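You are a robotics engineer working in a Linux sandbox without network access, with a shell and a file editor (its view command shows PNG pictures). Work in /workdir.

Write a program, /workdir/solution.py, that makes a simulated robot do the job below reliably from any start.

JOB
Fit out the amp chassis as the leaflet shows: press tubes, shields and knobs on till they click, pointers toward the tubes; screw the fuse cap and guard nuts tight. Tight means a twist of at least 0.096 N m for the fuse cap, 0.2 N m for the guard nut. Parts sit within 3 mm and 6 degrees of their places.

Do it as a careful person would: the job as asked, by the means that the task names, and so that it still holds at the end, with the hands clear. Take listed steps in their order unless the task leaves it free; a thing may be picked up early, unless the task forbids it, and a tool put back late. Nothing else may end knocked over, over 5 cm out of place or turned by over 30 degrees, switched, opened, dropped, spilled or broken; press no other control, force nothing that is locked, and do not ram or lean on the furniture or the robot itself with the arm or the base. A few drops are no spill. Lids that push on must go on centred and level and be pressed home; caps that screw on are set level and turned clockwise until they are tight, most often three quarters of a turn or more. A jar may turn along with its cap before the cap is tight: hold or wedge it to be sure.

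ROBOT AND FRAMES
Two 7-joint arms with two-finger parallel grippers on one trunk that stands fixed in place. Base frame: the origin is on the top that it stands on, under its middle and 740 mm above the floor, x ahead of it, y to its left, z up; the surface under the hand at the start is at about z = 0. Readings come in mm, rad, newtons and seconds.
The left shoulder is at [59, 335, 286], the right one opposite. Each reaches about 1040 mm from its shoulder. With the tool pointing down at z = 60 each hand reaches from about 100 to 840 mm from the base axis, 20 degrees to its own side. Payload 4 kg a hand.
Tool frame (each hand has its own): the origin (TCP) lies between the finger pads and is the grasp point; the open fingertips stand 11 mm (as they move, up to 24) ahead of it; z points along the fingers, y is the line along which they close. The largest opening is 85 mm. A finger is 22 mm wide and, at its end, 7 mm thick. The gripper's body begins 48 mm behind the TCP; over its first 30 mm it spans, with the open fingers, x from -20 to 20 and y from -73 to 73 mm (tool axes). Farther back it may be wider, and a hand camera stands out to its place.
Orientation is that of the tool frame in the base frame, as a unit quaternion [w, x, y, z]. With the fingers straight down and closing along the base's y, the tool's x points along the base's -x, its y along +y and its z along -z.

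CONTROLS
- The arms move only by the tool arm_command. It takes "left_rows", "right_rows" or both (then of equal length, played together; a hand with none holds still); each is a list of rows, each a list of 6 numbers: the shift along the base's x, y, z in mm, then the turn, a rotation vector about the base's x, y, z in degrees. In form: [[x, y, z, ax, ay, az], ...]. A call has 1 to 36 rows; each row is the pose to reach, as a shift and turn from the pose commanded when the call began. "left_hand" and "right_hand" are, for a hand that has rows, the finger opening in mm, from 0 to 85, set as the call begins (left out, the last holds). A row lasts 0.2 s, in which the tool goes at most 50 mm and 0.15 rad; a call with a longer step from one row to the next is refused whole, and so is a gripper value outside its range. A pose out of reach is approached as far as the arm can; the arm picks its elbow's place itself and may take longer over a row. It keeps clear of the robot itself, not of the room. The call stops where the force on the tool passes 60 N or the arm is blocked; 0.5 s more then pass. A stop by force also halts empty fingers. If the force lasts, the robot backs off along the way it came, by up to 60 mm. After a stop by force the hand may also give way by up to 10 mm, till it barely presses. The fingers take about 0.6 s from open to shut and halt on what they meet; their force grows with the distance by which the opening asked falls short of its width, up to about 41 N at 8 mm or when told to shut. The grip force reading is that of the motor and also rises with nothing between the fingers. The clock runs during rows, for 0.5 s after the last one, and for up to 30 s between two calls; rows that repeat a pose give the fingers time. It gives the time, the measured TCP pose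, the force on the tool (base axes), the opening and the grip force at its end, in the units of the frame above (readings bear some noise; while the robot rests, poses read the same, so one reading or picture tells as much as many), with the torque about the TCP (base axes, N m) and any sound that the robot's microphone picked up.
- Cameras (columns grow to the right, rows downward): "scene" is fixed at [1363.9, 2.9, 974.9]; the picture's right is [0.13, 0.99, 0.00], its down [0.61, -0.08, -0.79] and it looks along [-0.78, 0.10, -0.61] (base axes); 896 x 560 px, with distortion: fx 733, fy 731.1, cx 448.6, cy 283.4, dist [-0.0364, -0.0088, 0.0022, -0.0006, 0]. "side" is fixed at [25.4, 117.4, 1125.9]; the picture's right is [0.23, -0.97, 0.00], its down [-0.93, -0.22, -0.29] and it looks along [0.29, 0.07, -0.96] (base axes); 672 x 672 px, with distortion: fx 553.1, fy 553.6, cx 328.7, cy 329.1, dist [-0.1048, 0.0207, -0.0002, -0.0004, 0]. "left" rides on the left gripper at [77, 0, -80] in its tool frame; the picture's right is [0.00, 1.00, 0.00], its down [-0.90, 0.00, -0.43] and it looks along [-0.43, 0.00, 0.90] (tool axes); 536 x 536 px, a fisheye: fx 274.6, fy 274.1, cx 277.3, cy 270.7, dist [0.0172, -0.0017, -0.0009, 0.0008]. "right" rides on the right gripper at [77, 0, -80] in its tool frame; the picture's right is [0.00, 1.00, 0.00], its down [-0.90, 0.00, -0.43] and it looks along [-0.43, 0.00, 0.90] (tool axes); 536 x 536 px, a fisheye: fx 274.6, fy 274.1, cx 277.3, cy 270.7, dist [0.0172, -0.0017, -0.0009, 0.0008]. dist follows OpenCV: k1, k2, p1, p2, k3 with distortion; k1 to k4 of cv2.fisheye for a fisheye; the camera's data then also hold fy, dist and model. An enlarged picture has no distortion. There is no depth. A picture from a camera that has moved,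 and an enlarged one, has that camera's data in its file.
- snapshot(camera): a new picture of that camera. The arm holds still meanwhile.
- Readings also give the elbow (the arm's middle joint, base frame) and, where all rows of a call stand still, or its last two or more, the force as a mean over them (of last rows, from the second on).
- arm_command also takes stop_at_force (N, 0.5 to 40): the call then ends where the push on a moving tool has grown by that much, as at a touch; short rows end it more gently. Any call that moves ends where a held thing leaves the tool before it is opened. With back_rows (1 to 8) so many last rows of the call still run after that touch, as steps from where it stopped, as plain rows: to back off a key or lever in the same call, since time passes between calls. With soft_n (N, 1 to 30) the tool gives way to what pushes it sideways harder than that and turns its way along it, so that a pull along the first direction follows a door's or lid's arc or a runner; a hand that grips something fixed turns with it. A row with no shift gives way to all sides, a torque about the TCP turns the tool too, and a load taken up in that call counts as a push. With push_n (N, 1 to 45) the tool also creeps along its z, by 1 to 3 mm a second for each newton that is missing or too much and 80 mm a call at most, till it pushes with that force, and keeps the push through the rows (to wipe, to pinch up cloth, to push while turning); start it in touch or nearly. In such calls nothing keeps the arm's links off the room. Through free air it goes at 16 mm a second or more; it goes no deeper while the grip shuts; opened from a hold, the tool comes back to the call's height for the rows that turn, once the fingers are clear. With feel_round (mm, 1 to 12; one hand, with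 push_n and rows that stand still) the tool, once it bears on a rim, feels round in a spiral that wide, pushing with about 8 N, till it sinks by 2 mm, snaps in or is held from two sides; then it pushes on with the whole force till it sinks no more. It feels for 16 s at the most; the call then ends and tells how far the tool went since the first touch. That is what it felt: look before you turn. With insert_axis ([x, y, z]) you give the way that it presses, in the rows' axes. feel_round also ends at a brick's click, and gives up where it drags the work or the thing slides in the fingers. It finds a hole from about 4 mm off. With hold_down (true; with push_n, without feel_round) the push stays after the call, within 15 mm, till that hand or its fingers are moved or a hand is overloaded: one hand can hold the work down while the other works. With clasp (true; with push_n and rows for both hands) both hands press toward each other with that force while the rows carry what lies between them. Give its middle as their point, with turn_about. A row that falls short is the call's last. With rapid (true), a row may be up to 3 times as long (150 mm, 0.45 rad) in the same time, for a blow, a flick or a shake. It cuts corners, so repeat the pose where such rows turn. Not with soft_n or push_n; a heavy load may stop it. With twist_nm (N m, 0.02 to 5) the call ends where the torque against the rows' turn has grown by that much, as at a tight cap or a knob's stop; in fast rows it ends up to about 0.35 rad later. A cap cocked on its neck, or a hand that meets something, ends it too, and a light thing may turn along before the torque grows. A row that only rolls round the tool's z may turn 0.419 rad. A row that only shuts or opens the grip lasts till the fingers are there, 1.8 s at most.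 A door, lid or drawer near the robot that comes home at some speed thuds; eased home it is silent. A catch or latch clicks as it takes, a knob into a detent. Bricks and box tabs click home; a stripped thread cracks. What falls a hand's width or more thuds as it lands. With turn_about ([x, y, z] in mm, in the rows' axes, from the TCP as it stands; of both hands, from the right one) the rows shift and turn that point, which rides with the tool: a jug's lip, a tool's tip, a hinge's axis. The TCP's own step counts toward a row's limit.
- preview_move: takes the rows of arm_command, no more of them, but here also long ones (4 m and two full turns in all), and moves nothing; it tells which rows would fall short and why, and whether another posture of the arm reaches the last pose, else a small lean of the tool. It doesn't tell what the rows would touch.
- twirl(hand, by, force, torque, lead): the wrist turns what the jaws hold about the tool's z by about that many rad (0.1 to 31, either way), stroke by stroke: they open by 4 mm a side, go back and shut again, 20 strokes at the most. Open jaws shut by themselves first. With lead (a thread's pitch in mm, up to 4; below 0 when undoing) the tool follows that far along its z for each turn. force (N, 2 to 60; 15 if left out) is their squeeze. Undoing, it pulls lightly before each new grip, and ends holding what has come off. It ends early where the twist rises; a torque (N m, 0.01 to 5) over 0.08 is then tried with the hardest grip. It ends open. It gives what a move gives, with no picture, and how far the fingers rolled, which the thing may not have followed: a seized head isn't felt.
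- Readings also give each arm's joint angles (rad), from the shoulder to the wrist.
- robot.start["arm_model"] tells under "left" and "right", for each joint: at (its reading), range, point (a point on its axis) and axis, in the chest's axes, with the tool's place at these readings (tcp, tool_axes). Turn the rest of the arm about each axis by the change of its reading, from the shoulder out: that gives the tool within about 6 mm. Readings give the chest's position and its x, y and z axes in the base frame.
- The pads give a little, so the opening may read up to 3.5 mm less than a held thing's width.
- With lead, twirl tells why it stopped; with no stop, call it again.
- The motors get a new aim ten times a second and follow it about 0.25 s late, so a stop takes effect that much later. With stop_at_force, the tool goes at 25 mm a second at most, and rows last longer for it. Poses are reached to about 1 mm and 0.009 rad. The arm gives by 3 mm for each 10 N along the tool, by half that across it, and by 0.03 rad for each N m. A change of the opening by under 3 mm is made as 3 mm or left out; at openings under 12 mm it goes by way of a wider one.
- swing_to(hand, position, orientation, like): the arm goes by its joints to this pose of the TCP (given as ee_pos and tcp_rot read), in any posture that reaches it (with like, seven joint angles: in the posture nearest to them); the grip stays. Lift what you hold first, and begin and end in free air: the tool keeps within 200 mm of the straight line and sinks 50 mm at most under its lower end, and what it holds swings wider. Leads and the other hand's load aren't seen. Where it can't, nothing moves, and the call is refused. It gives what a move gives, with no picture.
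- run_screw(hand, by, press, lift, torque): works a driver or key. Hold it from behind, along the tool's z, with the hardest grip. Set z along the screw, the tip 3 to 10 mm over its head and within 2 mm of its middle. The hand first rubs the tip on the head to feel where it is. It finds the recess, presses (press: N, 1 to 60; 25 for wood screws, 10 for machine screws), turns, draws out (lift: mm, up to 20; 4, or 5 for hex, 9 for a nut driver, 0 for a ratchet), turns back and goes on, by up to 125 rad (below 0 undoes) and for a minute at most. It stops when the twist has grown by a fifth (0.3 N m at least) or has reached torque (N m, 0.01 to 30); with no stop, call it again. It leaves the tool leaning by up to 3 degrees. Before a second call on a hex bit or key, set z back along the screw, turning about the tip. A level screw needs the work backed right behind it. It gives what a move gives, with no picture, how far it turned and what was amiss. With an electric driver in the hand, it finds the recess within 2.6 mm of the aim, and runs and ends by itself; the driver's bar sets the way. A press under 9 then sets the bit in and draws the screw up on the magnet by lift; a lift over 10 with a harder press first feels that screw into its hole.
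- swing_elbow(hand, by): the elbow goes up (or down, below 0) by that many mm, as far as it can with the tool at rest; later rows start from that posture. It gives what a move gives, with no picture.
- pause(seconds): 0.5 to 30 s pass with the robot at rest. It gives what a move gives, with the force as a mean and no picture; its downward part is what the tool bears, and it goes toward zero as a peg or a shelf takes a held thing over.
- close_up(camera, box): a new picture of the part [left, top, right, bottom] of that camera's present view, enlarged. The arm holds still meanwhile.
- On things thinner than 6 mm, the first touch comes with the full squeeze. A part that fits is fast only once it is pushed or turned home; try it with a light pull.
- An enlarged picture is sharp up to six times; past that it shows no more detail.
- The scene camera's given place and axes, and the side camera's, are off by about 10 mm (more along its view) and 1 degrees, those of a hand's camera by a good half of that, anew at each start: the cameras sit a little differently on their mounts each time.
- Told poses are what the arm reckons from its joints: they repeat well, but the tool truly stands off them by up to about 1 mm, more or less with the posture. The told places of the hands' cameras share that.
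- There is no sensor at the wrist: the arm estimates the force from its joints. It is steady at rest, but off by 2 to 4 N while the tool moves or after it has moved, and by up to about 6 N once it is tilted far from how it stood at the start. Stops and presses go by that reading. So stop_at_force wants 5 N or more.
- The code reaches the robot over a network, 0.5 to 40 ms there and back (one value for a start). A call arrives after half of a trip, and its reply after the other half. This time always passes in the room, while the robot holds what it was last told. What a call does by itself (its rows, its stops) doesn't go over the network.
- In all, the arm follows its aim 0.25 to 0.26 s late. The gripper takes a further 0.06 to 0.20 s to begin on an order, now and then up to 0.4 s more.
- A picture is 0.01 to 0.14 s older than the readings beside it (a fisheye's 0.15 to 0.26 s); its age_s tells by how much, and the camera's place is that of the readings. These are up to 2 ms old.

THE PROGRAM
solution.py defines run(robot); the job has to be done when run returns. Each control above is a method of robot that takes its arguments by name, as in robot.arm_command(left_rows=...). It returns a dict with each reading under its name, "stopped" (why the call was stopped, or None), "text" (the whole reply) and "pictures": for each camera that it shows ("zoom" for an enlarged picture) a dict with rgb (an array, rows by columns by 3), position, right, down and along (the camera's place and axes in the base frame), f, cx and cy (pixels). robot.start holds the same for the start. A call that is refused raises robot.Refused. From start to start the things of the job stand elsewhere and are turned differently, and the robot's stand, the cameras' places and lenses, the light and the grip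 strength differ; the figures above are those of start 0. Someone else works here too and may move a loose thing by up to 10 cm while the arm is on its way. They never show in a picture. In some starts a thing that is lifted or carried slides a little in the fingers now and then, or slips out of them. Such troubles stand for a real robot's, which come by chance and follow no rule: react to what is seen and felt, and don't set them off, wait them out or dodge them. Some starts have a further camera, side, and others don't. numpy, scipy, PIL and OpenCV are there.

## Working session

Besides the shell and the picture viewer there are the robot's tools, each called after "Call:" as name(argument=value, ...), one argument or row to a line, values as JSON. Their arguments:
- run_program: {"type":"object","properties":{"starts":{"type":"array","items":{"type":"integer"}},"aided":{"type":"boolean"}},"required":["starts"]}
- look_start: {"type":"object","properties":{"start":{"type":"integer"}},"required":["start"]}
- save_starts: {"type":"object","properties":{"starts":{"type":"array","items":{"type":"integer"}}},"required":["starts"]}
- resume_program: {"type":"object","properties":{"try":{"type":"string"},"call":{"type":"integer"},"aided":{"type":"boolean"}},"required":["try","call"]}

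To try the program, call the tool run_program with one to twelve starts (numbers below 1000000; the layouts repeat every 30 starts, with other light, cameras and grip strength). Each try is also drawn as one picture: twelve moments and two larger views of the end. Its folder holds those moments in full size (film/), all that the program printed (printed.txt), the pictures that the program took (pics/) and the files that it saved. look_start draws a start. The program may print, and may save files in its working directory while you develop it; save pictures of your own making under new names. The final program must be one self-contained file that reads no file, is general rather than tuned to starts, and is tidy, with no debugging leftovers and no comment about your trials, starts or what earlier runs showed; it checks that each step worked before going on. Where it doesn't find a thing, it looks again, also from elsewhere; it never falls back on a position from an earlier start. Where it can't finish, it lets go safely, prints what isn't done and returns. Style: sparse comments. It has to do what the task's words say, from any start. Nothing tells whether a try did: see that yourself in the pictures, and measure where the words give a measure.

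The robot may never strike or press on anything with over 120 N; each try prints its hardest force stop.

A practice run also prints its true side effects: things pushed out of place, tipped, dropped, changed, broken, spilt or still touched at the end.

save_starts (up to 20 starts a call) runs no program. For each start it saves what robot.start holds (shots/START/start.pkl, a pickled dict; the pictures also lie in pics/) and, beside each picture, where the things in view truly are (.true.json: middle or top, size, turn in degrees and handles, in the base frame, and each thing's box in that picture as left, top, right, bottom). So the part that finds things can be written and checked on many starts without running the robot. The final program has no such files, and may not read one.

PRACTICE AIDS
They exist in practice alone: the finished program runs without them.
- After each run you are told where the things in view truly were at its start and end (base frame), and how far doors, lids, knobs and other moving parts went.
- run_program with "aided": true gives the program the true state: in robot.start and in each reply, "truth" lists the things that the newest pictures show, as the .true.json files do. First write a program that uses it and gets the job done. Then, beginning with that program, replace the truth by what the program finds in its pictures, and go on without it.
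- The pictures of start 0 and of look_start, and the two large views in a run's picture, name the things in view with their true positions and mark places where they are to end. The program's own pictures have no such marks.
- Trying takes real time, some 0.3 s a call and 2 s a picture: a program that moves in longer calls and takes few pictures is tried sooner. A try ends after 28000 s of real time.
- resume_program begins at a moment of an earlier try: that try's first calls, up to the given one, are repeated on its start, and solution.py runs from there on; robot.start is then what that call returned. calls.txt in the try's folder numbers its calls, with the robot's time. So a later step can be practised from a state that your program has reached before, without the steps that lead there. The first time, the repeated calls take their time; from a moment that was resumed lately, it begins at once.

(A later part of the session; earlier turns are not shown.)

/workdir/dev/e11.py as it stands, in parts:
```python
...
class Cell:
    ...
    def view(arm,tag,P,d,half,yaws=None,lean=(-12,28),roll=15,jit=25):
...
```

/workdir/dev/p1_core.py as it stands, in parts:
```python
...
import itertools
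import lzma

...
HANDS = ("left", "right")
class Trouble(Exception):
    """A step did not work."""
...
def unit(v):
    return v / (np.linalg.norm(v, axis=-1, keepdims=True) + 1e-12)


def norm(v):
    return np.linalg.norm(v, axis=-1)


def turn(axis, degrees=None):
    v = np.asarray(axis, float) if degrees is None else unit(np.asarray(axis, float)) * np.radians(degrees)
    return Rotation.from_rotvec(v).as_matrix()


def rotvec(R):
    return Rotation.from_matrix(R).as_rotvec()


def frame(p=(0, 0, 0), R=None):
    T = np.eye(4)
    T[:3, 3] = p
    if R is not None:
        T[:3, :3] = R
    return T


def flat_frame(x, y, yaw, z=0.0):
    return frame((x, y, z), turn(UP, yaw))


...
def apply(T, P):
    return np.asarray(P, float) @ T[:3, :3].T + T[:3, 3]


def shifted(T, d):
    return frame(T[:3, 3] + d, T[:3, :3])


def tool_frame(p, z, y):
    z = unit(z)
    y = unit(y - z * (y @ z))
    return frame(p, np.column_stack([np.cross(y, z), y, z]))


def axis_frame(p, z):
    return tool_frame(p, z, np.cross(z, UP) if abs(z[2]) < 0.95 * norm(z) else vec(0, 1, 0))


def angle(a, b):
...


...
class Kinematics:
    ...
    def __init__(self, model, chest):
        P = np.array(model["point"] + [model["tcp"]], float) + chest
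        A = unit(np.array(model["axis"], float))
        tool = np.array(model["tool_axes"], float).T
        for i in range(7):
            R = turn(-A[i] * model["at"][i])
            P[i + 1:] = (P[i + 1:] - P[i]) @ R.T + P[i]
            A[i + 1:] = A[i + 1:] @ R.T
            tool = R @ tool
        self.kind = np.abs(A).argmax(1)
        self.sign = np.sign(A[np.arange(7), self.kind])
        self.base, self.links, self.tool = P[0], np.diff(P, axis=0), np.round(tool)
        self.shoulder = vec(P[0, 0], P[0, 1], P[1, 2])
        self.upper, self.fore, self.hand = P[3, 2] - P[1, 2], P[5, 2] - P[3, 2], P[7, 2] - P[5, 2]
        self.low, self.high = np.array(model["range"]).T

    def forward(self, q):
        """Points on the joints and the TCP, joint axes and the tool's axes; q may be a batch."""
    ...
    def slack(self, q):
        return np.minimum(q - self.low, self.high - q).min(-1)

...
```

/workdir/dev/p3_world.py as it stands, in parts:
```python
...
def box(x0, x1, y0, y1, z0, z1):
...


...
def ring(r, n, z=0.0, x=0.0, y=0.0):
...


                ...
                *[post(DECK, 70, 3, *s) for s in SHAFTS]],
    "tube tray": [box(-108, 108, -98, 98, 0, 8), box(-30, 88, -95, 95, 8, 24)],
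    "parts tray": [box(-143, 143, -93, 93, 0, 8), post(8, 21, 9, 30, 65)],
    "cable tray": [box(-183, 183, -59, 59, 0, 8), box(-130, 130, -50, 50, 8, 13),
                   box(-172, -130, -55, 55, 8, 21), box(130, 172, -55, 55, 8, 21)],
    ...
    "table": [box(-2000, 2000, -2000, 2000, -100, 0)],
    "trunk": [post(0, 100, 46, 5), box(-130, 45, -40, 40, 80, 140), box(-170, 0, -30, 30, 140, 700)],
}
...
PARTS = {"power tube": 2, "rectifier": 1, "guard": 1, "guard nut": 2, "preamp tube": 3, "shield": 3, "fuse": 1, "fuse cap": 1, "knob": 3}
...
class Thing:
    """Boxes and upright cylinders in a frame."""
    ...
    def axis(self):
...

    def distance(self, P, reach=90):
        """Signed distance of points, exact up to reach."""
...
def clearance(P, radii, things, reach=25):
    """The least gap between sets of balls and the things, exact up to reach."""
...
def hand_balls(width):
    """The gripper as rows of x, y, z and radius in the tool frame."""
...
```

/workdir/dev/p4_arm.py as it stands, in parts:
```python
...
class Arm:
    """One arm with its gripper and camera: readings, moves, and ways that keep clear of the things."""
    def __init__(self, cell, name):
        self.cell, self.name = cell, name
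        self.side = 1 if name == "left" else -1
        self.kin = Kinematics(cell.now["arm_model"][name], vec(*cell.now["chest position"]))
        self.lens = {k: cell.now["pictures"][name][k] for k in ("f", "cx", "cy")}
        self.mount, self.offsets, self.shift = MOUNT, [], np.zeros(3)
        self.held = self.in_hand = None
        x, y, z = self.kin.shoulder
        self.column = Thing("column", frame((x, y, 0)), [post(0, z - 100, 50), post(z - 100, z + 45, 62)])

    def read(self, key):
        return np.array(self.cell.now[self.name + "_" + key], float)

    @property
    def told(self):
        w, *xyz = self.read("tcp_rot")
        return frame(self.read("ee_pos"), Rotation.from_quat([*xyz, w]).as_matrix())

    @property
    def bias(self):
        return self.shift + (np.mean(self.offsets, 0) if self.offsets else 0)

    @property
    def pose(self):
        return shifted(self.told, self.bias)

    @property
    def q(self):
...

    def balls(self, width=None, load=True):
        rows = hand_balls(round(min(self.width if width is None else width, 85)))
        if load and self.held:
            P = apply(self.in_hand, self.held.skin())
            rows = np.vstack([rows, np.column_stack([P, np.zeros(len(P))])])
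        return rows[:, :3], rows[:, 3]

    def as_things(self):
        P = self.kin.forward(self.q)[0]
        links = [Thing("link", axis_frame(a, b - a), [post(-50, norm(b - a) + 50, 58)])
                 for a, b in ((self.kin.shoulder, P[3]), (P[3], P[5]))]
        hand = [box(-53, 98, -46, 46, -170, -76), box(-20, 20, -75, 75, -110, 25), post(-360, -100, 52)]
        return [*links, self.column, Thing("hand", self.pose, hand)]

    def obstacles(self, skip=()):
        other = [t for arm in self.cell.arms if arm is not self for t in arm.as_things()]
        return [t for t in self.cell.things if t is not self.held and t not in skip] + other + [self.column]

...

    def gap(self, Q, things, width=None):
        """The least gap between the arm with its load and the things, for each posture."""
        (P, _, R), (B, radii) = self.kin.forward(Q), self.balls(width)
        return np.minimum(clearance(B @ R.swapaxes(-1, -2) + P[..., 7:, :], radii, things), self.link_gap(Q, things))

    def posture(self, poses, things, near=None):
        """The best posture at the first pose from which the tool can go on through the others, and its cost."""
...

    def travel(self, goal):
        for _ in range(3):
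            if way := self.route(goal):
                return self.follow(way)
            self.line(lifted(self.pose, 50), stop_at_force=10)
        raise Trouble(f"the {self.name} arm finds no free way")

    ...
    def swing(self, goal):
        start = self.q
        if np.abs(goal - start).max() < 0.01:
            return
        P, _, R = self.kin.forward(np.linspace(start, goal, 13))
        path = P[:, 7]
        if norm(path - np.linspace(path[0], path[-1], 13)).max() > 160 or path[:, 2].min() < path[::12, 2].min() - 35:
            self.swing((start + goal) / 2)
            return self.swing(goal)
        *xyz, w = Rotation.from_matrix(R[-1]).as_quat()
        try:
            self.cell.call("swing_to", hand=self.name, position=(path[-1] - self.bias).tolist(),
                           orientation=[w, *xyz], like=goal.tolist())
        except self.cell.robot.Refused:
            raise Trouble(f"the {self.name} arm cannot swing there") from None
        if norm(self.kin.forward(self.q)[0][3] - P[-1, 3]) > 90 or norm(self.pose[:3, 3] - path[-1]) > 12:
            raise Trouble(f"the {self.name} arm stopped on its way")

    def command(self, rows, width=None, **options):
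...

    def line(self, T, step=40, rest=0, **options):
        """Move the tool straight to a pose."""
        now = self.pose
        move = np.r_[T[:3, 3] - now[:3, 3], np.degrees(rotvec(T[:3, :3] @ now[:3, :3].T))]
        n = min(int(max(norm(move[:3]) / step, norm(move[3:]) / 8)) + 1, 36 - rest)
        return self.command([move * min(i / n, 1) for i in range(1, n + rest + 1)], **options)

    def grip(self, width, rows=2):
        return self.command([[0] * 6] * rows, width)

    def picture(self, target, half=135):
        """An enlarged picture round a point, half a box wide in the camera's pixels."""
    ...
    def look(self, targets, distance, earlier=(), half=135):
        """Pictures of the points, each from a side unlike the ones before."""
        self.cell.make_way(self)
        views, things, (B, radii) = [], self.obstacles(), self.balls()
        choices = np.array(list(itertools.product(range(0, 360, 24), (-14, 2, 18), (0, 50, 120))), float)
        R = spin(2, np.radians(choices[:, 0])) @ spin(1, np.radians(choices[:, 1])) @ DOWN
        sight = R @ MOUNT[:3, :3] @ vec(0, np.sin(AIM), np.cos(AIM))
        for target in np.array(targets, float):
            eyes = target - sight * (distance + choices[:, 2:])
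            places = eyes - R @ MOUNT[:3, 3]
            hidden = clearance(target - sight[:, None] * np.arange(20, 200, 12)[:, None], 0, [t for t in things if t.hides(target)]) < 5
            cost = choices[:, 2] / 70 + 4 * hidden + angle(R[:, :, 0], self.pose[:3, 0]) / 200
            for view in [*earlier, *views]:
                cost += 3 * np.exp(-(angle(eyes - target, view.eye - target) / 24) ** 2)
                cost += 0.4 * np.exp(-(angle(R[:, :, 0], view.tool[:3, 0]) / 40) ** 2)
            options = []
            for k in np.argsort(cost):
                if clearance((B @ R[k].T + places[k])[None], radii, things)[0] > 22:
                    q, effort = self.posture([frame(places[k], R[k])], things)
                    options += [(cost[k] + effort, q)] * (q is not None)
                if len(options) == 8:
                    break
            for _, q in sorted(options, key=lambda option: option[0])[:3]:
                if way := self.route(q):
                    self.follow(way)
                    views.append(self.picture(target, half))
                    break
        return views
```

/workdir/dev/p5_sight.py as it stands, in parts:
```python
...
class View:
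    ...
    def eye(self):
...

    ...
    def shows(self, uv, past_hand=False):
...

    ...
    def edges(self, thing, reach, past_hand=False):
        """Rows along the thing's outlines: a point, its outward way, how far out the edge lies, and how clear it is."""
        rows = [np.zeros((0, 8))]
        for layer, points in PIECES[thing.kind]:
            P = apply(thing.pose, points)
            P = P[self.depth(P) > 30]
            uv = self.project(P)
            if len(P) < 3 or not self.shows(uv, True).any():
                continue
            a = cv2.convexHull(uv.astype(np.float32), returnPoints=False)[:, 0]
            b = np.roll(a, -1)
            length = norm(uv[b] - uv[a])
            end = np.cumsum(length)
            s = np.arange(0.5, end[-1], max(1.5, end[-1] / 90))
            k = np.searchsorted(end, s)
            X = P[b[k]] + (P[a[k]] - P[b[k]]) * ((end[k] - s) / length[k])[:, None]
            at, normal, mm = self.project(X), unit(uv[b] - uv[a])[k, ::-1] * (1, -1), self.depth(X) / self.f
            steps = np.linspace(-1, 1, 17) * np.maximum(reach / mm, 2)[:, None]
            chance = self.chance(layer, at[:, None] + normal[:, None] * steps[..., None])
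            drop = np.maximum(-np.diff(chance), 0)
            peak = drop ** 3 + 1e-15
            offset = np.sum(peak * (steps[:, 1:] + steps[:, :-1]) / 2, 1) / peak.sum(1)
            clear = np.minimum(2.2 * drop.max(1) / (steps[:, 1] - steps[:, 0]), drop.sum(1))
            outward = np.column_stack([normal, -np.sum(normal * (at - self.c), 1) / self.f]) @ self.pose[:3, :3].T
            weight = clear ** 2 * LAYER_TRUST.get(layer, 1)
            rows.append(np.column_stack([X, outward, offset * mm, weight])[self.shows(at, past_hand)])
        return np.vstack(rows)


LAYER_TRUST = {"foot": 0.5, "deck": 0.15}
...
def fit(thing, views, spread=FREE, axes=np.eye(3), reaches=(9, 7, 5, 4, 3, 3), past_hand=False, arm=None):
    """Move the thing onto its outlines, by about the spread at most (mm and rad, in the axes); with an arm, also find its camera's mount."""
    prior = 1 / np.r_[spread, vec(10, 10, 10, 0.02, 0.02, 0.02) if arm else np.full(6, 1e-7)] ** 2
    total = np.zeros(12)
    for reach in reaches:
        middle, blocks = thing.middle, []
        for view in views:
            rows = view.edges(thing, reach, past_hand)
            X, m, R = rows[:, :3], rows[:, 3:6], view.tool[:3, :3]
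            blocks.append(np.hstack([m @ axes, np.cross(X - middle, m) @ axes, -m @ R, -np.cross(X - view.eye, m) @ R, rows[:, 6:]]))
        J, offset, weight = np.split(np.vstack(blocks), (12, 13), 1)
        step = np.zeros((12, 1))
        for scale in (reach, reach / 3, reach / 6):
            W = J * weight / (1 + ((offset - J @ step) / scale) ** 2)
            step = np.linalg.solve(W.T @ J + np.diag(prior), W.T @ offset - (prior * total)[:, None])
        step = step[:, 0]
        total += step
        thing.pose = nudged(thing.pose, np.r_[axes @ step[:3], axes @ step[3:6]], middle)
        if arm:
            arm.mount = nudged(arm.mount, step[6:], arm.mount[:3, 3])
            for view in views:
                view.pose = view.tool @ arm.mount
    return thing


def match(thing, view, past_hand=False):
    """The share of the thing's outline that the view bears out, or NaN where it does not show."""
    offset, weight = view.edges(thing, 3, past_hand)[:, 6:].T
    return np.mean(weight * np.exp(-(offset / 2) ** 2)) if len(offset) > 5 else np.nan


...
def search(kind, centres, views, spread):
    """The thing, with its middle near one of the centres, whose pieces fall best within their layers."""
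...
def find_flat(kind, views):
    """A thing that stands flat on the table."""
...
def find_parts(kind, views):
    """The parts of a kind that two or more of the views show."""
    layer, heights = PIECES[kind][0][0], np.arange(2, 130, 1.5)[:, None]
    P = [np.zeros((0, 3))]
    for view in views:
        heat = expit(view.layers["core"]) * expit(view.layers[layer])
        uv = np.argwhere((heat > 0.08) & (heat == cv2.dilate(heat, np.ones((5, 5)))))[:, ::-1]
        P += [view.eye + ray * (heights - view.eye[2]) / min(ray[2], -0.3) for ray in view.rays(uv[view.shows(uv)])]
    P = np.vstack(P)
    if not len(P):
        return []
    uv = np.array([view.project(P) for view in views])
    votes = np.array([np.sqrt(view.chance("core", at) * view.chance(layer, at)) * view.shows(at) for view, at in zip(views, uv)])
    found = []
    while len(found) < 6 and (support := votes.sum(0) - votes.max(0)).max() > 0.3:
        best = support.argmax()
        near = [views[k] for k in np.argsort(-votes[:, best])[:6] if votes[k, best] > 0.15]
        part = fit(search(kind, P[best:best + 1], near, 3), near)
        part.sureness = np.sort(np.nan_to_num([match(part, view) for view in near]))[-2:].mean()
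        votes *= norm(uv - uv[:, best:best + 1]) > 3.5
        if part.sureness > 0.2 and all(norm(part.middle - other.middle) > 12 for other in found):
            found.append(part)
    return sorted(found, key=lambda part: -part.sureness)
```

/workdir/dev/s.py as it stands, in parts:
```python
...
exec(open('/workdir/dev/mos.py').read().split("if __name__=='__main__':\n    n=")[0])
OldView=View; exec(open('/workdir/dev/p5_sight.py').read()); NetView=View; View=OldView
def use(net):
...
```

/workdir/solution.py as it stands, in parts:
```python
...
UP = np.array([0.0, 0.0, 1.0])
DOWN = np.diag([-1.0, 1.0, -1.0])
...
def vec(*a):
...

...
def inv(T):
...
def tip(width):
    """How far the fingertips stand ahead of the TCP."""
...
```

```bash
cd /workdir && cat > dev/p6_plan.py <<'E'


# ---------------------------------------------------------------- plans

# In the leaflet's order: places on the chassis, then heights of the part's foot: when it is home, where it rests before
# it is pressed or screwed, where it may catch on a ledge, and from where it is lowered; last, the tool's greatest slant.
Seat = collections.namedtuple("Seat", "places home rest ledge over slant")
SEATS = {"power tube": Seat(OCTALS[1::-1], 55.5, 56.5, 66, 84, 62), "rectifier": Seat(OCTALS[2:], 55.5, 56.5, 66, 84, 62),
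         "guard": Seat(OCTALS[1:2], 54.5, 54.5, 68, 175, 0), "guard nut": Seat(STUDS, 56.5, 62.5, 74, 90, 0),
         "preamp tube": Seat(COLLARS, 55.5, 56.5, 66, 88, 62), "shield": Seat(COLLARS, 55, 56, 70, 130, 62),
         "fuse": Seat([HOLDER], 57, 57, 72, 90, 62), "fuse cap": Seat([HOLDER], 68.5, 71.5, 76, 100, 0),
         "knob": Seat(SHAFTS, 58.5, 59.5, 69, 86, 0)}
TWIST = {"guard nut": 0.3, "fuse cap": 0.15}
STANDING = ("shield", "guard nut", "fuse cap", "knob", "guard")

# Where the pads may close: lowest and highest point along the axis, width, cost, and turns about the axis.
BANDS = {"power tube": [(39, 80, 29.5, 0, [0]), (14, 36, 32.6, 1, [0])],
         "rectifier": [(52, 78, 37.6, 0, [0]), (14, 37, 32.6, 1, [0])],
         "preamp tube": [(9, 47, 21, 0, [0])], "shield": [(16, 60, 31.5, 0, [0])], "guard nut": [(4, 13, 25, 0, [0])],
         "fuse cap": [(4, 23, 24.4, 0, [0])], "fuse": [(18, 32, 6, 0, [0])], "guard": [(99, 115, 46, 0, [90])],
         "knob": [(11, 21, 11.2, 0, [0, 180]), (0, 9, 23, 2, [0, 25, -25, 180, 155, 205]), (9, 21, 32, 2, [90, 270])]}

# A hold is a part's pose in the tool frame; a goal has the part's poses that will do, and how far it is lowered to them.
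Hold = collections.namedtuple("Hold", "pose width slant cost")
Grasp = collections.namedtuple("Grasp", "cost hold tool opening")
Goal = collections.namedtuple("Goal", "poses rise slant screwed", defaults=(30, 180, False))
Plan = collections.namedtuple("Plan", "cost arm part grasp goal")


def backed(T, by):
    return T @ frame((0, 0, -by))


def lifted(T, by):
    return frame((0, 0, by)) @ T


def rolled(T, degrees):
    return T @ flat_frame(0, 0, degrees)


def tilt(T):
    return angle(T[..., :3, 2], -UP)


def spins(step):
    return np.array([flat_frame(0, 0, yaw) for yaw in range(0, 360, step)])


def symmetries(kind):
    return spins({"knob": 360, "guard": 180, "guard nut": 6}.get(kind, 15))


def hand_gap(poses, width, things):
    """The least gap between the gripper and the things, for each tool pose."""
    balls = hand_balls(round(min(width, 85)))
    return clearance(balls[:, :3] @ poses[..., :3, :3].swapaxes(-1, -2) + poses[..., None, :3, 3], balls[:, 3], things, 8)


@functools.cache
def holds(kind):
    """Ways to hold a part: by its sides, with the tool at a slant to its axis, or by its ends."""
    out, part = [], Thing(kind, np.eye(4))
    slants = [0] + [s * k for k in (15, 30, 38, 45, 52, 60, 75, 90, 110, 135, 165) for s in (-1, 1)] * (kind != "guard")
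    for low, high, width, extra, turns in BANDS[kind]:
        heights, end = np.linspace(low, high, 30), tip(width)
        levels = np.linspace(low + 4, high - 4, int((high - low) / 14) + 2 - (high - low < 11))
        for slant, depth, level, yaw in itertools.product(slants, (3.5, 7, 13), levels, turns):
            R = turn((0, 1, 0), slant) @ DOWN @ turn(UP, yaw)
            T = frame(vec(0, 0, end - depth) - R @ (3 * (kind == "knob" and yaw % 180 == 90), 0, level), R)
            x, _, z = apply(T, heights[:, None] * UP).T
            touch = heights[(np.abs(x) < 10) & (z < end - 1.5) & (z > end - 36)]
            if len(touch) and np.ptp(touch) > min(11, 0.55 * (high - low)):
                short = 1 - min(1, np.ptp(touch) / min(24, high - low))
                out.append(Hold(T, width, abs(slant), extra + 2 * short + abs(touch.mean() - part.high[2] * 0.6) / 40))
    if part.high[2] < 70:
        for depth, aside, yaw in itertools.product((4, 8, 14), (0, -3, 3, -6, 6), range(0, 360, 45 if kind == "knob" else 360)):
            R = turn((1, 0, 0), 90) @ turn(UP, yaw)
            T = frame(vec(aside, 0, tip(part.high[2]) - depth) - R @ part.middle, R)
            out.append(Hold(T, part.high[2], 180, 2.5 + abs(aside) / 6 + 3 / depth))
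    return [hold for hold in out if hand_gap(inv(hold.pose)[None], hold.width + 1, [part])[0] > -1.2]


def grasps(part, things):
    """Tool poses that hold the part and keep clear of the things, the best first."""
    pose = part.pose if part.kind in ("knob", "guard") else axis_frame(part.pose[:3, 3], part.axis)
    turned, out = pose @ symmetries(part.kind), []
    for width, group in itertools.groupby(holds(part.kind), lambda hold: hold.width):
        group = list(group)
        T = turned @ np.array([inv(hold.pose) for hold in group])[:, None]
        which, _ = keep = np.nonzero((tilt(T) < 57) & (np.abs(T[..., 2, 1]) < 0.55) & (backed(T, -tip(width))[..., 2, 3] > 1))
        T = T[keep]
        shut = hand_gap(T, width, things)
        which, T, shut = which[shut > 1], T[shut > 1], shut[shut > 1]
        for margin, extra in ((14, 0), (6, 0.8)):
            gap = np.minimum(shut, hand_gap(T, width + margin, things))
            cost = extra + 0.5 * np.maximum(0, 4 - gap) + 2 * np.abs(T[:, 2, 1]) + tilt(T) / 80
            out += [Grasp(c + group[k].cost, group[k], t, width + margin) for c, k, t, g in zip(cost, which, T, gap) if g > 1]
            which, T, shut = which[gap < 3], T[gap < 3], shut[gap < 3]
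    return sorted(out, key=lambda grasp: grasp.cost)


def picking(arm, grasp, things):
    """The posture from which the arm makes the grasp, and its cost."""
    T = grasp.tool
    inward, upward = [np.array([move(T, by) for by in (6, 15, 30, 45, 60)]) for move in (backed, lifted)]
    if min(hand_gap(inward, grasp.opening, things).min(), hand_gap(upward, grasp.hold.width, things).min()) < 0.8:
        return None, np.inf
    return arm.posture([backed(T, 60), T, lifted(T, 70)], things)


def placing(arm, hold, goal, things):
    """The cost, tool pose and first posture with which the arm best lowers a held part to the goal and lets go."""
    T = goal.poses @ inv(hold.pose)
    T = T[tilt(T) < 68]
    room = np.full(len(T), 8.0)
    moves = [(lifted, goal.rise * k / 4) for k in range(5)] + [(backed, 25), (backed, 60)] + [(rolled, 20), (rolled, -20)] * goal.screwed
    for move, by in moves:
        room = np.minimum(room, hand_gap(move(T, by), hold.width + 8, things))
        T, room = T[room > 1.5], room[room > 1.5]
    cost, options = 0.3 * (8 - room) + tilt(T) / 80, []
    for k in np.random.default_rng(0).permutation(np.argsort(cost)[:24]):
        after = [rolled(T[k], by) for by in (30, 0, -30)] if goal.screwed else [backed(T[k], 60)]
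        q, effort = arm.posture([lifted(T[k], goal.rise), T[k], *after], things)
        options.append((cost[k] + effort, T[k], q))
    return min(options, key=lambda option: option[0], default=(np.inf, None, None))


def best_plan(arms, part, options, goal, things, enough=12):
    """The arm and the grasp that best take the part to the goal, or None."""
    plans, ends, misses = [], {}, collections.Counter()
    for grasp, arm in itertools.product(options, arms):
        hold, key = grasp.hold, (arm, id(grasp.hold))
        if hold.slant > goal.slant or misses[key] > 12 or tilt(goal.poses @ inv(hold.pose)).min() > 68:
            continue
        cost = picking(arm, grasp, things)[1]
        if cost < np.inf and key not in ends:
            ends[key] = placing(arm, hold, goal, things)[0]
        if cost < np.inf and ends[key] < np.inf:
            plans.append(Plan(grasp.cost + 0.6 * (cost + ends[key]), arm, part, grasp, goal))
        else:
            misses[key] += 1 if cost == np.inf else 99
        if len(plans) == enough or len(ends) > 60 or misses.total() % 99 > 0 and len(misses) > 150:
            break
    return min(plans, key=lambda plan: plan.cost, default=None)


def free_spots(near, radius, chassis, things):
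    """Flat and open places on the table or the felt, the best first."""
    x, y = chassis.pose[:2, 3]
    P = np.array(list(itertools.product(np.arange(150, x + 260, 20), np.arange(y - 480, y + 481, 20), (0, 8))))
    probe = np.vstack([ring(radius * s, 12) for s in (0.3, 0.65, 1)])
    for height, wanted in ((3, 1), (-1.5, -1)):
        gap = np.min([t.distance(P[:, None] + probe + height * UP) for t in things], 0)
        P = P[(wanted * gap > 1).all(1)]
    room = np.min([t.distance(P + 110 * UP, 120) for t in things], 0)
    cost = norm(P - near) / 150 - room / 20 + np.maximum(0, norm(P - (59, 0, 0) - (0, 335, 0) * np.sign(P)) - 480) / 60
    spots = []
    for p in P[np.argsort(cost)]:
        spots += [p] * all(norm(p - other) > 100 for other in spots)
    return spots[:5]


def rests(part, chassis, things):
    """Goals for putting a part down: standing if it can stand, else lying, best with its top toward a shoulder."""
    length, radius = part.high[2], part.high[1]
    spots = free_spots(part.middle, max(length / 2, radius) + 22, chassis, things)
    if part.kind in STANDING:
        yield from (Goal(frame(p) @ spins(15)) for p in spots)
    for aside, (x, y, z) in itertools.product((0, 50, -50, 100, -100), spots * (part.kind != "guard")):
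        heading = np.degrees(np.arctan2(335 * np.sign(y) - y, 59 - x)) + aside
        yield Goal(flat_frame(x, y, heading, z) @ frame((-length / 2, 0, radius), turn((0, 1, 0), 90)) @ spins(15))


def best_push(arms, part, things):
    """An arm, its first posture, and tool poses between which its shut fingers slide the part to where it can be grasped."""
    skin = apply(part.pose, part.skin())
    wall = min((t for t in things if t.kind != "table"), key=lambda t: t.distance(skin).min())
    ways = [s * unit(w * (1, 1, 0)) for w in (*wall.pose[:3, :2].T, part.axis) if abs(w[2]) < 0.7 for s in (1, -1)]
    snug = min(clearance(skin[None], 0, things)[0], 0) - 1.5
    for length, way in itertools.product((20, 45, 75, 105, 140), ways):
        steps = np.linspace(0, length, length // 8 + 1)[:, None] * way
        if clearance(skin + steps[:, None], 0, things).min() < snug:
            continue
        rear = skin[skin @ way < (skin @ way).min() + 4].mean(0)
        rear += way * ((skin - rear) @ way).min()
        options = []
        for lean, aside, facing in itertools.product((0, 12, -12, 24, -24), (0, 4, -4, 8, -8), (1, -1)):
            point = vec(*rear[:2], max(rear[2] - 6, 3) + abs(lean) / 5) - 18 * way + aside * np.cross(UP, way)
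            start = backed(tool_frame(point, turn(way, lean) @ -UP, facing * way), tip(0))
            along = np.array([shifted(start, step * (1 + 5 / length)) for step in steps])
            inward = np.array([backed(start, by) for by in (0, 10, 25, 45)])
            room = min(hand_gap(along, 0, things).min(), hand_gap(inward, 0, [part, *things]).min())
            options += [(abs(aside) / 4 + abs(lean) / 24 - min(room, 4), start, along[-1])] * int(room > 1)
        if options and len(grasps(Thing(part.kind, shifted(part.pose, steps[-1])), things)) > 12:
            for (_, start, end), arm in itertools.product(sorted(options, key=lambda option: option[0]), arms):
                q = arm.posture([backed(start, 60), start, end, backed(end, 60)], things)[0]
                if q is not None:
                    return arm, q, start, end
    return None
E
tail -4 train.log
```

```text
3499 669 213.2 22.4 37.0 16.3 20.8 15.0 3.8 2.7 2.4 2.0 6.4 12.9 7.4 7.7 26.9 10.3 1.7 3.9 13.7
3999 761 185.6 18.4 34.0 13.4 16.7 12.1 3.7 2.6 1.5 4.3 6.4 8.9 7.6 6.5 21.2 8.2 5.1 2.9 12.1
4499 892 160.1 12.6 29.9 11.6 13.6 9.5 4.2 2.2 2.3 2.3 5.7 10.1 7.0 5.3 20.0 7.2 3.1 2.6 10.9
4999 994 171.1 15.0 31.1 10.7 17.2 8.7 2.8 2.0 1.0 1.9 7.8 13.3 5.6 5.3 23.1 9.1 2.9 2.4 11.2
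```

```bash
cd /workdir && python3 - <<'E'
p=open('dev/p6_plan.py').read()
p=p.replace('''    plans, ends, misses = [], {}, collections.Counter()
    for grasp, arm in itertools.product(options, arms):
        hold, key = grasp.hold, (arm, id(grasp.hold))
        if hold.slant > goal.slant or misses[key] > 12 or tilt(goal.poses @ inv(hold.pose)).min() > 68:
            continue
        cost = picking(arm, grasp, things)[1]
        if cost < np.inf and key not in ends:
            ends[key] = placing(arm, hold, goal, things)[0]
        if cost < np.inf and ends[key] < np.inf:
            plans.append(Plan(grasp.cost + 0.6 * (cost + ends[key]), arm, part, grasp, goal))
        else:
            misses[key] += 1 if cost == np.inf else 99
        if len(plans) == enough or len(ends) > 60 or misses.total() % 99 > 0 and len(misses) > 150:
            break
''','''    plans, ends, tries = [], {}, collections.Counter()
    for grasp, arm in itertools.product(options, arms):
        hold, key = grasp.hold, (arm, id(grasp.hold))
        if hold.slant > goal.slant or tries[key] > 24 or ends.get(key) == np.inf or tilt(goal.poses @ inv(hold.pose)).min() > 68:
            continue
        tries[key] += 1
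        cost = picking(arm, grasp, things)[1]
        if cost < np.inf and key not in ends:
            ends[key] = placing(arm, hold, goal, things)[0]
        if cost + ends.get(key, 0) < np.inf:
            plans.append(Plan(grasp.cost + 0.6 * (cost + ends[key]), arm, part, grasp, goal))
        if len(plans) == enough or tries.total() > (120 if plans else 800):
            break
''')
open('dev/p6_plan.py','w').write(p)
p=open('dev/p4_arm.py').read()
p=p.replace("[t for t in things if t.hides(target)]) < 5","others) < 5").replace("            hidden = clearance(","            others = [t for t in things if t.distance(target[None]) > 4]\n            hidden = clearance(")
p=p.replace("return [*links, self.column, Thing(","return [*links, Thing(")
p=p.replace("return [t for t in self.cell.things if t is not self.held and t not in skip] + other + [self.column]","return [t for t in self.cell.things if t not in skip] + other")
p=p.replace('''    def balls(self, width=None, load=True):
        rows = hand_balls(round(min(self.width if width is None else width, 85)))
        if load and self.held:''','''    @property
    def load(self):
        return self.pose @ self.in_hand

    def balls(self):
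        rows = hand_balls(round(min(self.width, 85)))
        if self.held:''').replace("def gap(self, Q, things, width=None):","def gap(self, Q, things):").replace("self.balls(width)","self.balls()")
p=p.replace('''    def grip(self, width, rows=2):
        return self.command([[0] * 6] * rows, width)
''','''    def settle(self, T):
        self.line(T)
        if norm(self.pose[:3, 3] - T[:3, 3]) > 0.25:
            self.line(T)

    def grip(self, width):
        if abs(width - self.width) > 2:
            self.command([[0] * 6], width)

    def sink(self, height):
        """Lower the held part till it touches something or its foot is at the height; how far above that it stays."""
        for _ in range(2):
            if self.load[2, 3] - height > 0.6:
                self.line(lifted(self.pose, height - self.load[2, 3]), step=2, stop_at_force=6)
        return self.load[2, 3] - height

    def press(self, most):
        """Push straight down, harder and harder, till a click is heard; then ease off."""
        z, start = self.pose[:3, 2], self.read("force")[2]
        give = np.r_[-0.15 * (UP + z * z[2]), 0, 0, 0]
        for _ in range(int(most / 4) + 3):
            if self.cell.clicked or self.read("force")[2] - start > most:
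                break
            self.command([2 * give, 4 * give])
        self.command([-give * max(self.read("force")[2] - start, 0)])
''')
open('dev/p4_arm.py','w').write(p)
p=open('dev/p3_world.py').read()
p=p.replace('''    "trunk": [''','''    "unseen": [box(60, 900, -900, 900, 0, 135), box(470, 900, -900, 900, 0, 200), box(510, 900, -900, 900, 0, 285)],
    "trunk": [''')
open('dev/p3_world.py','w').write(p)
E
cat > dev/p7_job.py <<'E'


# ---------------------------------------------------------------- the cell

FIXTURES = ("tube tray", "parts tray", "cable tray", "bin", "leaflet")
SURE = 0.4


class Cell:
    """The robot's readings and what is known of the things round it."""

    def __init__(self, robot):
        self.robot, self.now, self.clicked = robot, dict(robot.start), False
        self.fixed = {kind: Thing(kind, np.eye(4)) for kind in ("table", "trunk", "unseen")}
        self.loose, self.done = [], []
        self.arms = [Arm(self, name) for name in HANDS]

    def call(self, name, **arguments):
        try:
            reply = getattr(self.robot, name)(**arguments)
        except self.robot.Refused as refusal:
            raise Trouble(f"{name} was refused: {refusal}") from None
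        self.now.update(reply)
        self.clicked |= bool(re.search("heard:.*(snap|click)", reply["text"]))
        return reply

    @property
    def chassis(self):
        return self.fixed["chassis"]

    def seated(self, kind, place):
        return Thing(kind, self.chassis.pose @ frame((*place, SEATS[kind].home)))

    @property
    def things(self):
        return [*self.fixed.values(), *self.loose, *(arm.column for arm in self.arms), *(self.seated(*step) for step in self.done)]

    def besides(self, part):
        return [thing for thing in self.things if thing is not part]

    def make_way(self, arm):
        for other in self.arms:
            aside = frame((300, 560 * other.side, 380), turn(UP, 90 * other.side) @ DOWN)
            if other is not arm and norm(other.pose[:3, 3] - aside[:3, 3]) > 30:
                other.travel(other.posture([aside], other.obstacles())[0])

    def arm_near(self, point):
        return self.arms[int(point[1] < 0)]

    def survey(self):
        """Find the chassis, set both cameras true by it, and find everything else."""
        arms, views = sorted(self.arms, key=lambda arm: abs(arm.pose[1, 3])), []
        for _ in range(3):
            views += arms[0].look([(290, y, 50) for y in (-110, 0, 110)], 370, views, 180)
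            chassis = find_flat("chassis", views)
            if chassis and fit(chassis, views, FLAT, reaches=(25, 18, 12, 8, 5), arm=arms[0]).sureness > 0.3:
                break
        else:
            raise Trouble("the chassis is not to be seen")
        self.fixed["chassis"], views = chassis, []
        for arm in arms:
            self.calibrate(arm, arm is arms[0])
            views += self.sweep(arm)
        for kind in FIXTURES:
            self.fixed[kind] = fit(find_flat(kind, views), views, FLAT, reaches=(20, 12, 8, 5, 4))
        del self.fixed["unseen"]
        self.take_in(views)

    def calibrate(self, arm, first):
        targets = apply(self.chassis.pose, [(0, 90, 60), (-40, 0, 60), (20, 90, 60), (-50, -70, 60)] * 2)
        seen = Thing("chassis", self.chassis.pose)
        fit(seen, arm.look(targets, 250), vec(9, 9, 9, 1e-5, 1e-5, 1), reaches=(22, 16, 12, 8, 5, 4, 3, 3), arm=arm)
        if first:
            self.chassis.pose = lifted(seen.pose, -seen.pose[2, 3])
        arm.shift += self.chassis.pose[:3, 3] - seen.pose[:3, 3]

    def sweep(self, arm, earlier=()):
        x, y = self.chassis.pose[:2, 3]
        places = [(-150, 60), (20, 20), (150, 150), (160, 330), (120, 480), (0, 500), (-160, 470), (0, 330), (-170, 250), (0, 230)]
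        return arm.look([(max(x + a, 130), y + arm.side * b, 10) for a, b in places], 380, earlier, 180)

    def take_in(self, views, near=None):
        """Bring the list of loose parts up to date with the views, everywhere or near a point."""
        found = sorted((part for kind in PARTS for part in find_parts(kind, views)), key=lambda part: -part.sureness)
        seated, fixed, fresh = [self.seated(*step) for step in self.done], list(self.fixed.values()), []
        for part in found:
            if clearance(part.middle[None, None], 0, fixed)[0] > 0 and not any(same_place(part, t) for t in seated + fresh):
                fresh.append(part)
        kept = [part for part in self.loose if near is not None and norm(part.middle - near) > 70]
        self.loose = kept + [part for part in fresh if not any(same_place(part, t) for t in kept)]

    def inspect(self, point, distance=200):
        views = self.arm_near(point).look([point] * 3, distance)
        self.take_in(views, point)
        return views

    def find(self, kind):
        """A loose part of the kind, seen from close by."""
        earlier = []
        for _ in range(6):
            parts = sorted((part for part in self.loose if part.kind == kind), key=lambda part: -part.sureness)
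            parts = parts[:PARTS[kind] - sum(step[0] == kind for step in self.done)]
            if not parts:
                earlier = [view for arm in self.arms for view in self.sweep(arm, earlier)]
                self.take_in(earlier)
                continue
            if part := self.closer(max(parts, key=lambda part: part.middle[2])):
                return part
        raise Trouble(f"no {kind} is to be found")

    def closer(self, part):
        self.inspect(part.middle, 300 if part.kind == "guard" else 200)
        seen = [p for p in self.loose if p.kind == part.kind and p.sureness > SURE and norm(p.middle - part.middle) < 50]
        return min(seen, key=lambda p: norm(p.middle - part.middle), default=None)


def same_place(a, b):
    return norm(a.middle - b.middle) < (60 if a.kind == b.kind == "guard" else 11)


# ---------------------------------------------------------------- handling

def pick(cell, plan):
    arm, part, grasp, hold = plan.arm, plan.part, plan.grasp, plan.grasp.hold
    cell.make_way(arm)
    arm.grip(grasp.opening)
    arm.travel(picking(arm, grasp, arm.obstacles([part]))[0])
    before = part.pose
    fit(part, [arm.picture(part.middle, 170 if part.kind == "guard" else 120)], vec(0.3, 0.3, 0.01, 1e-4, 1e-4, 0.01), reaches=(5, 4, 3))
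    if part.sureness < 0.25 or norm(part.pose[:3, 3] - before[:3, 3]) > 6:
        raise Trouble(f"the {part.kind} is not where it was")
    tool = part.pose @ inv(before) @ grasp.tool
    arm.line(backed(tool, 45))
    for _ in range(2):
        if norm(arm.pose[:3, 3] - tool[:3, 3]) > 0.5:
            arm.line(tool, step=3, stop_at_force=7)
    off = inv(arm.pose) @ tool
    if norm(off[:3, 3]) < 2:
        arm.grip(hold.width - 10)
    if norm(off[:3, 3]) >= 2 or abs(arm.width - hold.width) > 3:
        let_go(arm, grasp.opening)
        raise Trouble(f"the fingers missed the {part.kind}")
    cell.loose.remove(part)
    arm.held, arm.gripped = part, arm.width
    arm.in_hand = frame(off[:3, 3] * (1, 0, 1), turn(rotvec(off[:3, :3]) * (0, 1, 0))) @ hold.pose
    if arm.line(lifted(arm.pose, 70), step=5, stop_at_force=25)["stopped"]:
        raise Trouble(f"the {part.kind} does not come up")


def let_go(arm, opening=None):
    arm.held = None
    arm.grip(opening or arm.width + 9)
    arm.line(backed(arm.pose, 60), step=10)


def bring(arm, goal):
    """Carry the held part to above the goal; its pose at the goal."""
    _, tool, q = placing(arm, Hold(arm.in_hand, arm.gripped, 0, 0), goal, arm.obstacles())
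    arm.travel(q)
    return tool @ arm.in_hand


def put_down(cell, arm, goal):
    part, pose = arm.held, bring(arm, goal)
    arm.line(lifted(pose, 15) @ inv(arm.in_hand))
    arm.sink(pose[2, 3] - 3)
    part.pose = arm.load
    cell.loose.append(part)
    let_go(arm)


def push(cell, part, arm, q, start, end):
    cell.make_way(arm)
    arm.grip(0)
    arm.travel(q)
    arm.line(backed(start, 45))
    if not arm.line(start, step=3, stop_at_force=7)["stopped"]:
        arm.line(end, step=4, stop_at_force=9)
    part.pose = shifted(part.pose, arm.pose[:3, 3] - start[:3, 3])
    arm.line(backed(shifted(arm.pose, 2 * unit(start[:3, 3] - end[:3, 3])), 60), step=10)


def rearrange(cell, part, goal=None):
    """Put the part somewhere else, and so that it can go on from there to the goal if there is one."""
    things = cell.besides(part)
    options = grasps(part, things)
    for rest in rests(part, cell.chassis, things) if options else ():
        plan = best_plan(cell.arms, part, options, rest, things, 6)
        if plan and (goal is None or leads_on(cell, Thing(part.kind, rest.poses[0]), goal, things)):
            pick(cell, plan)
            put_down(cell, plan.arm, rest)
            return True
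    if way := best_push(cell.arms, part, things):
        push(cell, part, *way)
    return bool(way)


def leads_on(cell, part, goal, things):
    if part.axis[2] < 0.5 and not goal.slant:
        goal = Goal(frame(part.middle - UP * part.high[1]) @ spins(15))
    return best_plan(cell.arms, part, grasps(part, things), goal, things, 1)


def recover(cell):
    """After trouble, put down what a hand holds, or look for it if it has slipped out."""
    for arm in cell.arms:
        if arm.held and arm.width < arm.gripped - 3:
            below, arm.held = arm.load[:3, 3] * (1, 1, 0) + 40 * UP, None
            arm.line(lifted(arm.pose, 40), stop_at_force=10)
            cell.inspect(below, 320)
        elif arm.held:
            arm.line(lifted(arm.pose, 40), stop_at_force=10)
            arm.held.pose, hold = arm.load, Hold(arm.in_hand, arm.gripped, 0, 0)
            for rest in rests(arm.held, cell.chassis, cell.things):
                if placing(arm, hold, rest, arm.obstacles())[0] < np.inf:
                    return put_down(cell, arm, rest)


# ---------------------------------------------------------------- fitting

def insert(cell, arm, kind, goal):
    """Lower the held part into its seat."""
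    seat, pose = SEATS[kind], bring(arm, goal)
    arm.settle(lifted(pose, goal.rise) @ inv(arm.in_hand))
    arm.picture(arm.load[:3, 3], 150)
    cell.clicked, caught = False, (seat.ledge - seat.rest) / 2 + 2.5
    if arm.sink(seat.rest - 2.5) > caught:
        arm.command([[0] * 6] * 3, push_n=10, feel_round=4, insert_axis=[0, 0, -1])
        if arm.sink(seat.rest - 2.5) > caught:
            arm.line(lifted(arm.pose, goal.rise - 30), stop_at_force=15)
            raise Trouble(f"the {kind} does not go into its seat")


def press_on_top(cell, arm, part):
    hold = Hold(frame((0, 0, tip(0) + part.high[2] + 2), DOWN), 0, 0, 0)
    arm.grip(0)
    _, tool, q = placing(arm, hold, Goal(part.pose @ spins(15), 20), arm.obstacles())
    cell.loose.append(part)
    try:
        arm.travel(q)
    finally:
        cell.loose.remove(part)
    arm.line(lifted(tool, -4), step=2, stop_at_force=6)
    arm.press(46)
    arm.line(backed(arm.pose, 60))


def screw(cell, arm, kind):
    """Run the part down stroke by stroke, then tighten it."""
    seat, width, middle = SEATS[kind], arm.gripped, arm.pose
    things, ends = arm.obstacles(), []
    for way in (-1, 1):
        rolls = way * np.arange(5, 80, 5)
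        poses = np.array([rolled(lifted(middle, seat.home - seat.rest), by) for by in rolls])
        free = (hand_gap(poses, width + 9, things) > 2.5) & (arm.kin.slack(arm.q + np.radians(rolls)[:, None] * arm.kin.roll) > 0.15)
        ends.append(way * 5 * np.cumprod(free).sum())
    arm.held, turned, full = None, 0.0, 360 * (seat.rest - seat.home)

    def wind_back():
        T = rolled(lifted(middle, -min(turned, full) / 360), ends[0])
        arm.turn_to(T, width + 9)

    while turned < full + 500:
        wind_back()
        before = arm.pose
        stopped = arm.turn_to(rolled(before, ends[1] - ends[0]), width - 3, twist_nm=0.09)["stopped"]
        turned += angle(arm.pose[:3, 0], before[:3, 0])
        if arm.width < width - 1.5 or stopped and turned > full / 2:
            break
    for _ in range(6):
        wind_back()
        by = min(np.radians(ends[1] - ends[0]) - 0.15, 1.0)
        if "rose to the torque" in cell.call("twirl", hand=arm.name, by=by, force=25, torque=TWIST[kind], lead=1)["text"]:
            return let_go(arm, width + 9)
    let_go(arm, width + 9)
    raise Trouble(f"the {kind} does not get tight")


def fasten(cell, arm, home):
    kind = home.kind
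    if kind in TWIST:
        return screw(cell, arm, kind)
    clicks = kind not in ("guard", "fuse")
    if clicks:
        arm.press(30)
    let_go(arm)
    if clicks and not cell.clicked:
        press_on_top(cell, arm, home)
    if clicks and not cell.clicked:
        raise Trouble(f"the {kind} does not click")


def install(cell, kind, place):
    seat = SEATS[kind]
    part = cell.find(kind)
    home, things = cell.seated(kind, place), cell.besides(part)
    goal = Goal(home.pose @ symmetries(kind), seat.over - seat.home, seat.slant, kind in TWIST)
    if plan := best_plan(cell.arms, part, grasps(part, things), goal, things):
        pick(cell, plan)
        insert(cell, plan.arm, kind, goal)
        fasten(cell, plan.arm, home)
        plan.arm.picture(home.middle, 150)
        cell.done.append((kind, place))
    elif not rearrange(cell, part, goal):
        skin = apply(part.pose, part.skin())
        for other in sorted((t for t in cell.loose if t is not part), key=lambda t: t.distance(skin).min())[:3]:
            if other.distance(skin).min() < 90 and (other := cell.closer(other)) and rearrange(cell, other):
                return
        raise Trouble(f"there is no way to take the {kind}")


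def run(robot):
    cell = Cell(robot)
    steps = [(kind, place) for kind, seat in SEATS.items() for place in seat.places]
    try:
        cell.survey()
        for step in steps:
            for _ in range(9):
                try:
                    recover(cell)
                    install(cell, *step)
                except Trouble as trouble:
                    print(trouble)
                if step in cell.done:
                    break
        recover(cell)
        cell.make_way(None)
    except Trouble as trouble:
        print(trouble)
    missing = [kind for kind, place in steps if (kind, place) not in cell.done]
    print("Not done: " + ", ".join(missing) if missing else "All parts are fitted.")
E
sed -i 's/^import lzma$/import lzma\nimport re/' dev/p1_core.py; tail -3 train.log; python3 -c "
import pickle;s=pickle.load(open('/workdir/shots/0/start.pkl','rb'));print(s['arm_model']['left']['range'],s['arm_model']['left']['axis'][6],s['arm_model']['left']['tool_axes'],s['arm_model']['right']['axis'][6]); print(s.keys())"; grep -h -m3 heard runs/00[89]*/log.txt | head
```

```text
4499 892 160.1 12.6 29.9 11.6 13.6 9.5 4.2 2.2 2.3 2.3 5.7 10.1 7.0 5.3 20.0 7.2 3.1 2.6 10.9
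4999 994 171.1 15.0 31.1 10.7 17.2 8.7 2.8 2.0 1.0 1.9 7.8 13.3 5.6 5.3 23.1 9.1 2.9 2.4 11.2
5499 1103 154.7 15.5 29.5 10.5 15.1 7.5 3.0 1.2 1.3 3.0 4.3 8.5 5.0 4.9 19.9 9.6 0.9 4.6 10.6
[[-3.05433, 3.05433], [-2.19911, 2.19911], [-3.05433, 3.05433], [0.03491, 2.53073], [-3.05433, 3.05433], [-2.04204, 2.04204], [-3.05433, 3.05433]] [0.0008, 0.0, -1.0] [[-1.0, 0.0005, -0.0008], [0.0005, 1.0, 0.0], [0.0008, 0.0, -1.0]] [0.0, 0.0002, 1.0]
dict_keys(['stopped', 'text', 't', 'left_ee_pos', 'left_tcp_rot', 'left_force', 'left_ft_torque', 'left_width', 'left_gripper_force', 'left_joint angles', 'left_elbow', 'right_ee_pos', 'right_tcp_rot', 'right_force', 'right_ft_torque', 'right_width', 'right_gripper_force', 'right_joint angles', 'right_elbow', 'chest position', 'chest axes', 'pictures', 'arm_model'])
 step [247.8  55.   85.2] -165 F [-2.5, -4.5, 27.7] Mz 0.01 w 22.8 58 ['heard: snap']
```

```bash
cd /workdir && df -h . | tail -1; du -sh runs; ls runs/013_start111/pics | wc -l; ls runs/013_start111/pics | head -8; python3 - <<'E'
p=open('dev/p1_core.py').read()
p=p.replace('''        self.low, self.high = np.array(model["range"]).T
''','''        self.low, self.high = np.array(model["range"]).T
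        self.roll = np.eye(7)[6] * np.sign(A[6] @ tool[:, 2])
''')
open('dev/p1_core.py','w').write(p)
p=open('dev/p4_arm.py').read()
p=p.replace('''    def travel(self, goal):
        for _ in range(3):
''','''    def travel(self, goal):
        if goal is None:
            raise Trouble(f"the {self.name} arm does not reach there")
        for _ in range(3):
''')
p=p.replace('''    def line(self, T, step=40, rest=0, **options):
        """Move the tool straight to a pose."""''','''    def line(self, T, step=40, width=None, **options):
        """Move the tool straight to a pose; with a width, the fingers go there first."""''')
p=p.replace('''        n = min(int(max(norm(move[:3]) / step, norm(move[3:]) / 8)) + 1, 36 - rest)
        return self.command([move * min(i / n, 1) for i in range(1, n + rest + 1)], **options)
''','''        n, wait = min(int(max(norm(move[:3]) / step, norm(move[3:]) / 8)) + 1, 33), 0 if width is None else 3
        return self.command([move * max(i / n, 0) for i in range(1 - wait, n + 1)], width, **options)
''')
p=p.replace('''        try:
            self.cell.call("swing_to", hand=self.name, position=(path[-1] - self.bias).tolist(),
                           orientation=[w, *xyz], like=goal.tolist())
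        except self.cell.robot.Refused:
            raise Trouble(f"the {self.name} arm cannot swing there") from None
''','''        self.cell.call("swing_to", hand=self.name, position=(path[-1] - self.bias).tolist(), orientation=[w, *xyz], like=goal.tolist())
        if self.held and self.width < self.gripped - 3:
            raise Trouble(f"the {self.held.kind} slipped out of the fingers")
''')
p=p.replace("self.held = self.in_hand = None","self.held = self.in_hand = self.gripped = None")
open('dev/p4_arm.py','w').write(p)
p=open('dev/p7_job.py').read()
p=p.replace("arm.turn_to(T, width + 9)","arm.line(T, width=width + 9)").replace("arm.turn_to(rolled(before, ends[1] - ends[0]), width - 3, twist_nm=0.09)","arm.line(rolled(before, ends[1] - ends[0]), width=width - 3, twist_nm=0.09)")
open('dev/p7_job.py','w').write(p)
p=open('dev/p5_sight.py').read()
p=p.replace('''"""Rows along the thing's outlines: a point, its outward way, how far out the edge lies, and how clear it is."""
        rows = [np.zeros((0, 8))]''','''"""Rows along the thing's outlines: a point, its outward way, how far out the edge lies, its weight and the most it could weigh."""
        rows = [np.zeros((0, 9))]''')
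p=p.replace('''            weight = clear ** 2 * LAYER_TRUST.get(layer, 1)
            rows.append(np.column_stack([X, outward, offset * mm, weight])[self.shows(at, past_hand)])''','''            trust = np.full(len(X), LAYER_TRUST.get(layer, 1))
            rows.append(np.column_stack([X, outward, offset * mm, trust * clear ** 2, trust])[self.shows(at, past_hand)])''')
p=p.replace("rows[:, 6:]]))","rows[:, 6:8]]))")
p=p.replace('''                view.pose = view.tool @ arm.mount
    return thing
''','''                view.pose = view.tool @ arm.mount
    thing.sureness = np.mean(sorted(match(thing, view, past_hand) for view in views)[-2:])
    return thing
''')
p=p.replace('''    """The share of the thing's outline that the view bears out, or NaN where it does not show."""
    offset, weight = view.edges(thing, 3, past_hand)[:, 6:].T
    return np.mean(weight * np.exp(-(offset / 2) ** 2)) if len(offset) > 5 else np.nan''','''    """The share of the thing's outline that the view bears out."""
    offset, weight, most = view.edges(thing, 3, past_hand)[:, 6:].T
    return np.sum(weight * np.exp(-(offset / 2) ** 2)) / (most.sum() + 2)''')
p=p.replace('''        part.sureness = np.sort(np.nan_to_num([match(part, view) for view in near]))[-2:].mean()
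''','')
p=p.replace('''    layer, heights = PIECES[kind][0][0], np.arange(2, 130, 1.5)[:, None]
''','''    if kind == "guard":
        guard = find_flat(kind, views)
        return [guard] if guard and fit(guard, views, vec(30, 30, 9, 0.01, 0.01, 1), reaches=(18, 12, 8, 5, 4, 3)).sureness > 0.2 else []
    layer, heights = PIECES[kind][0][0], np.arange(2, 130, 1.5)[:, None]
''')
open('dev/p5_sight.py','w').write(p)
E
sleep 400; tail -3 train.log
```

```text
/dev/vda        252G  3.3G   78G   5% /
1.4G	runs
8
000_left.json
000_left.png
000_right.json
000_right.png
000_scene.json
000_scene.png
000_side.json
000_side.png
6499 1319 130.6 11.8 27.2 8.0 13.7 5.9 2.2 2.2 1.6 1.5 4.7 9.4 4.0 2.4 17.0 5.3 2.2 2.1 9.4
6999 1427 126.3 11.3 23.9 9.5 10.6 5.5 1.8 1.5 1.0 2.0 5.5 7.7 4.3 3.8 16.5 7.1 1.7 4.2 8.4
7499 1532 119.3 11.6 24.1 6.0 13.3 5.9 1.8 1.2 1.1 1.6 4.7 6.8 3.5 4.1 15.8 5.3 1.2 2.6 8.6
```

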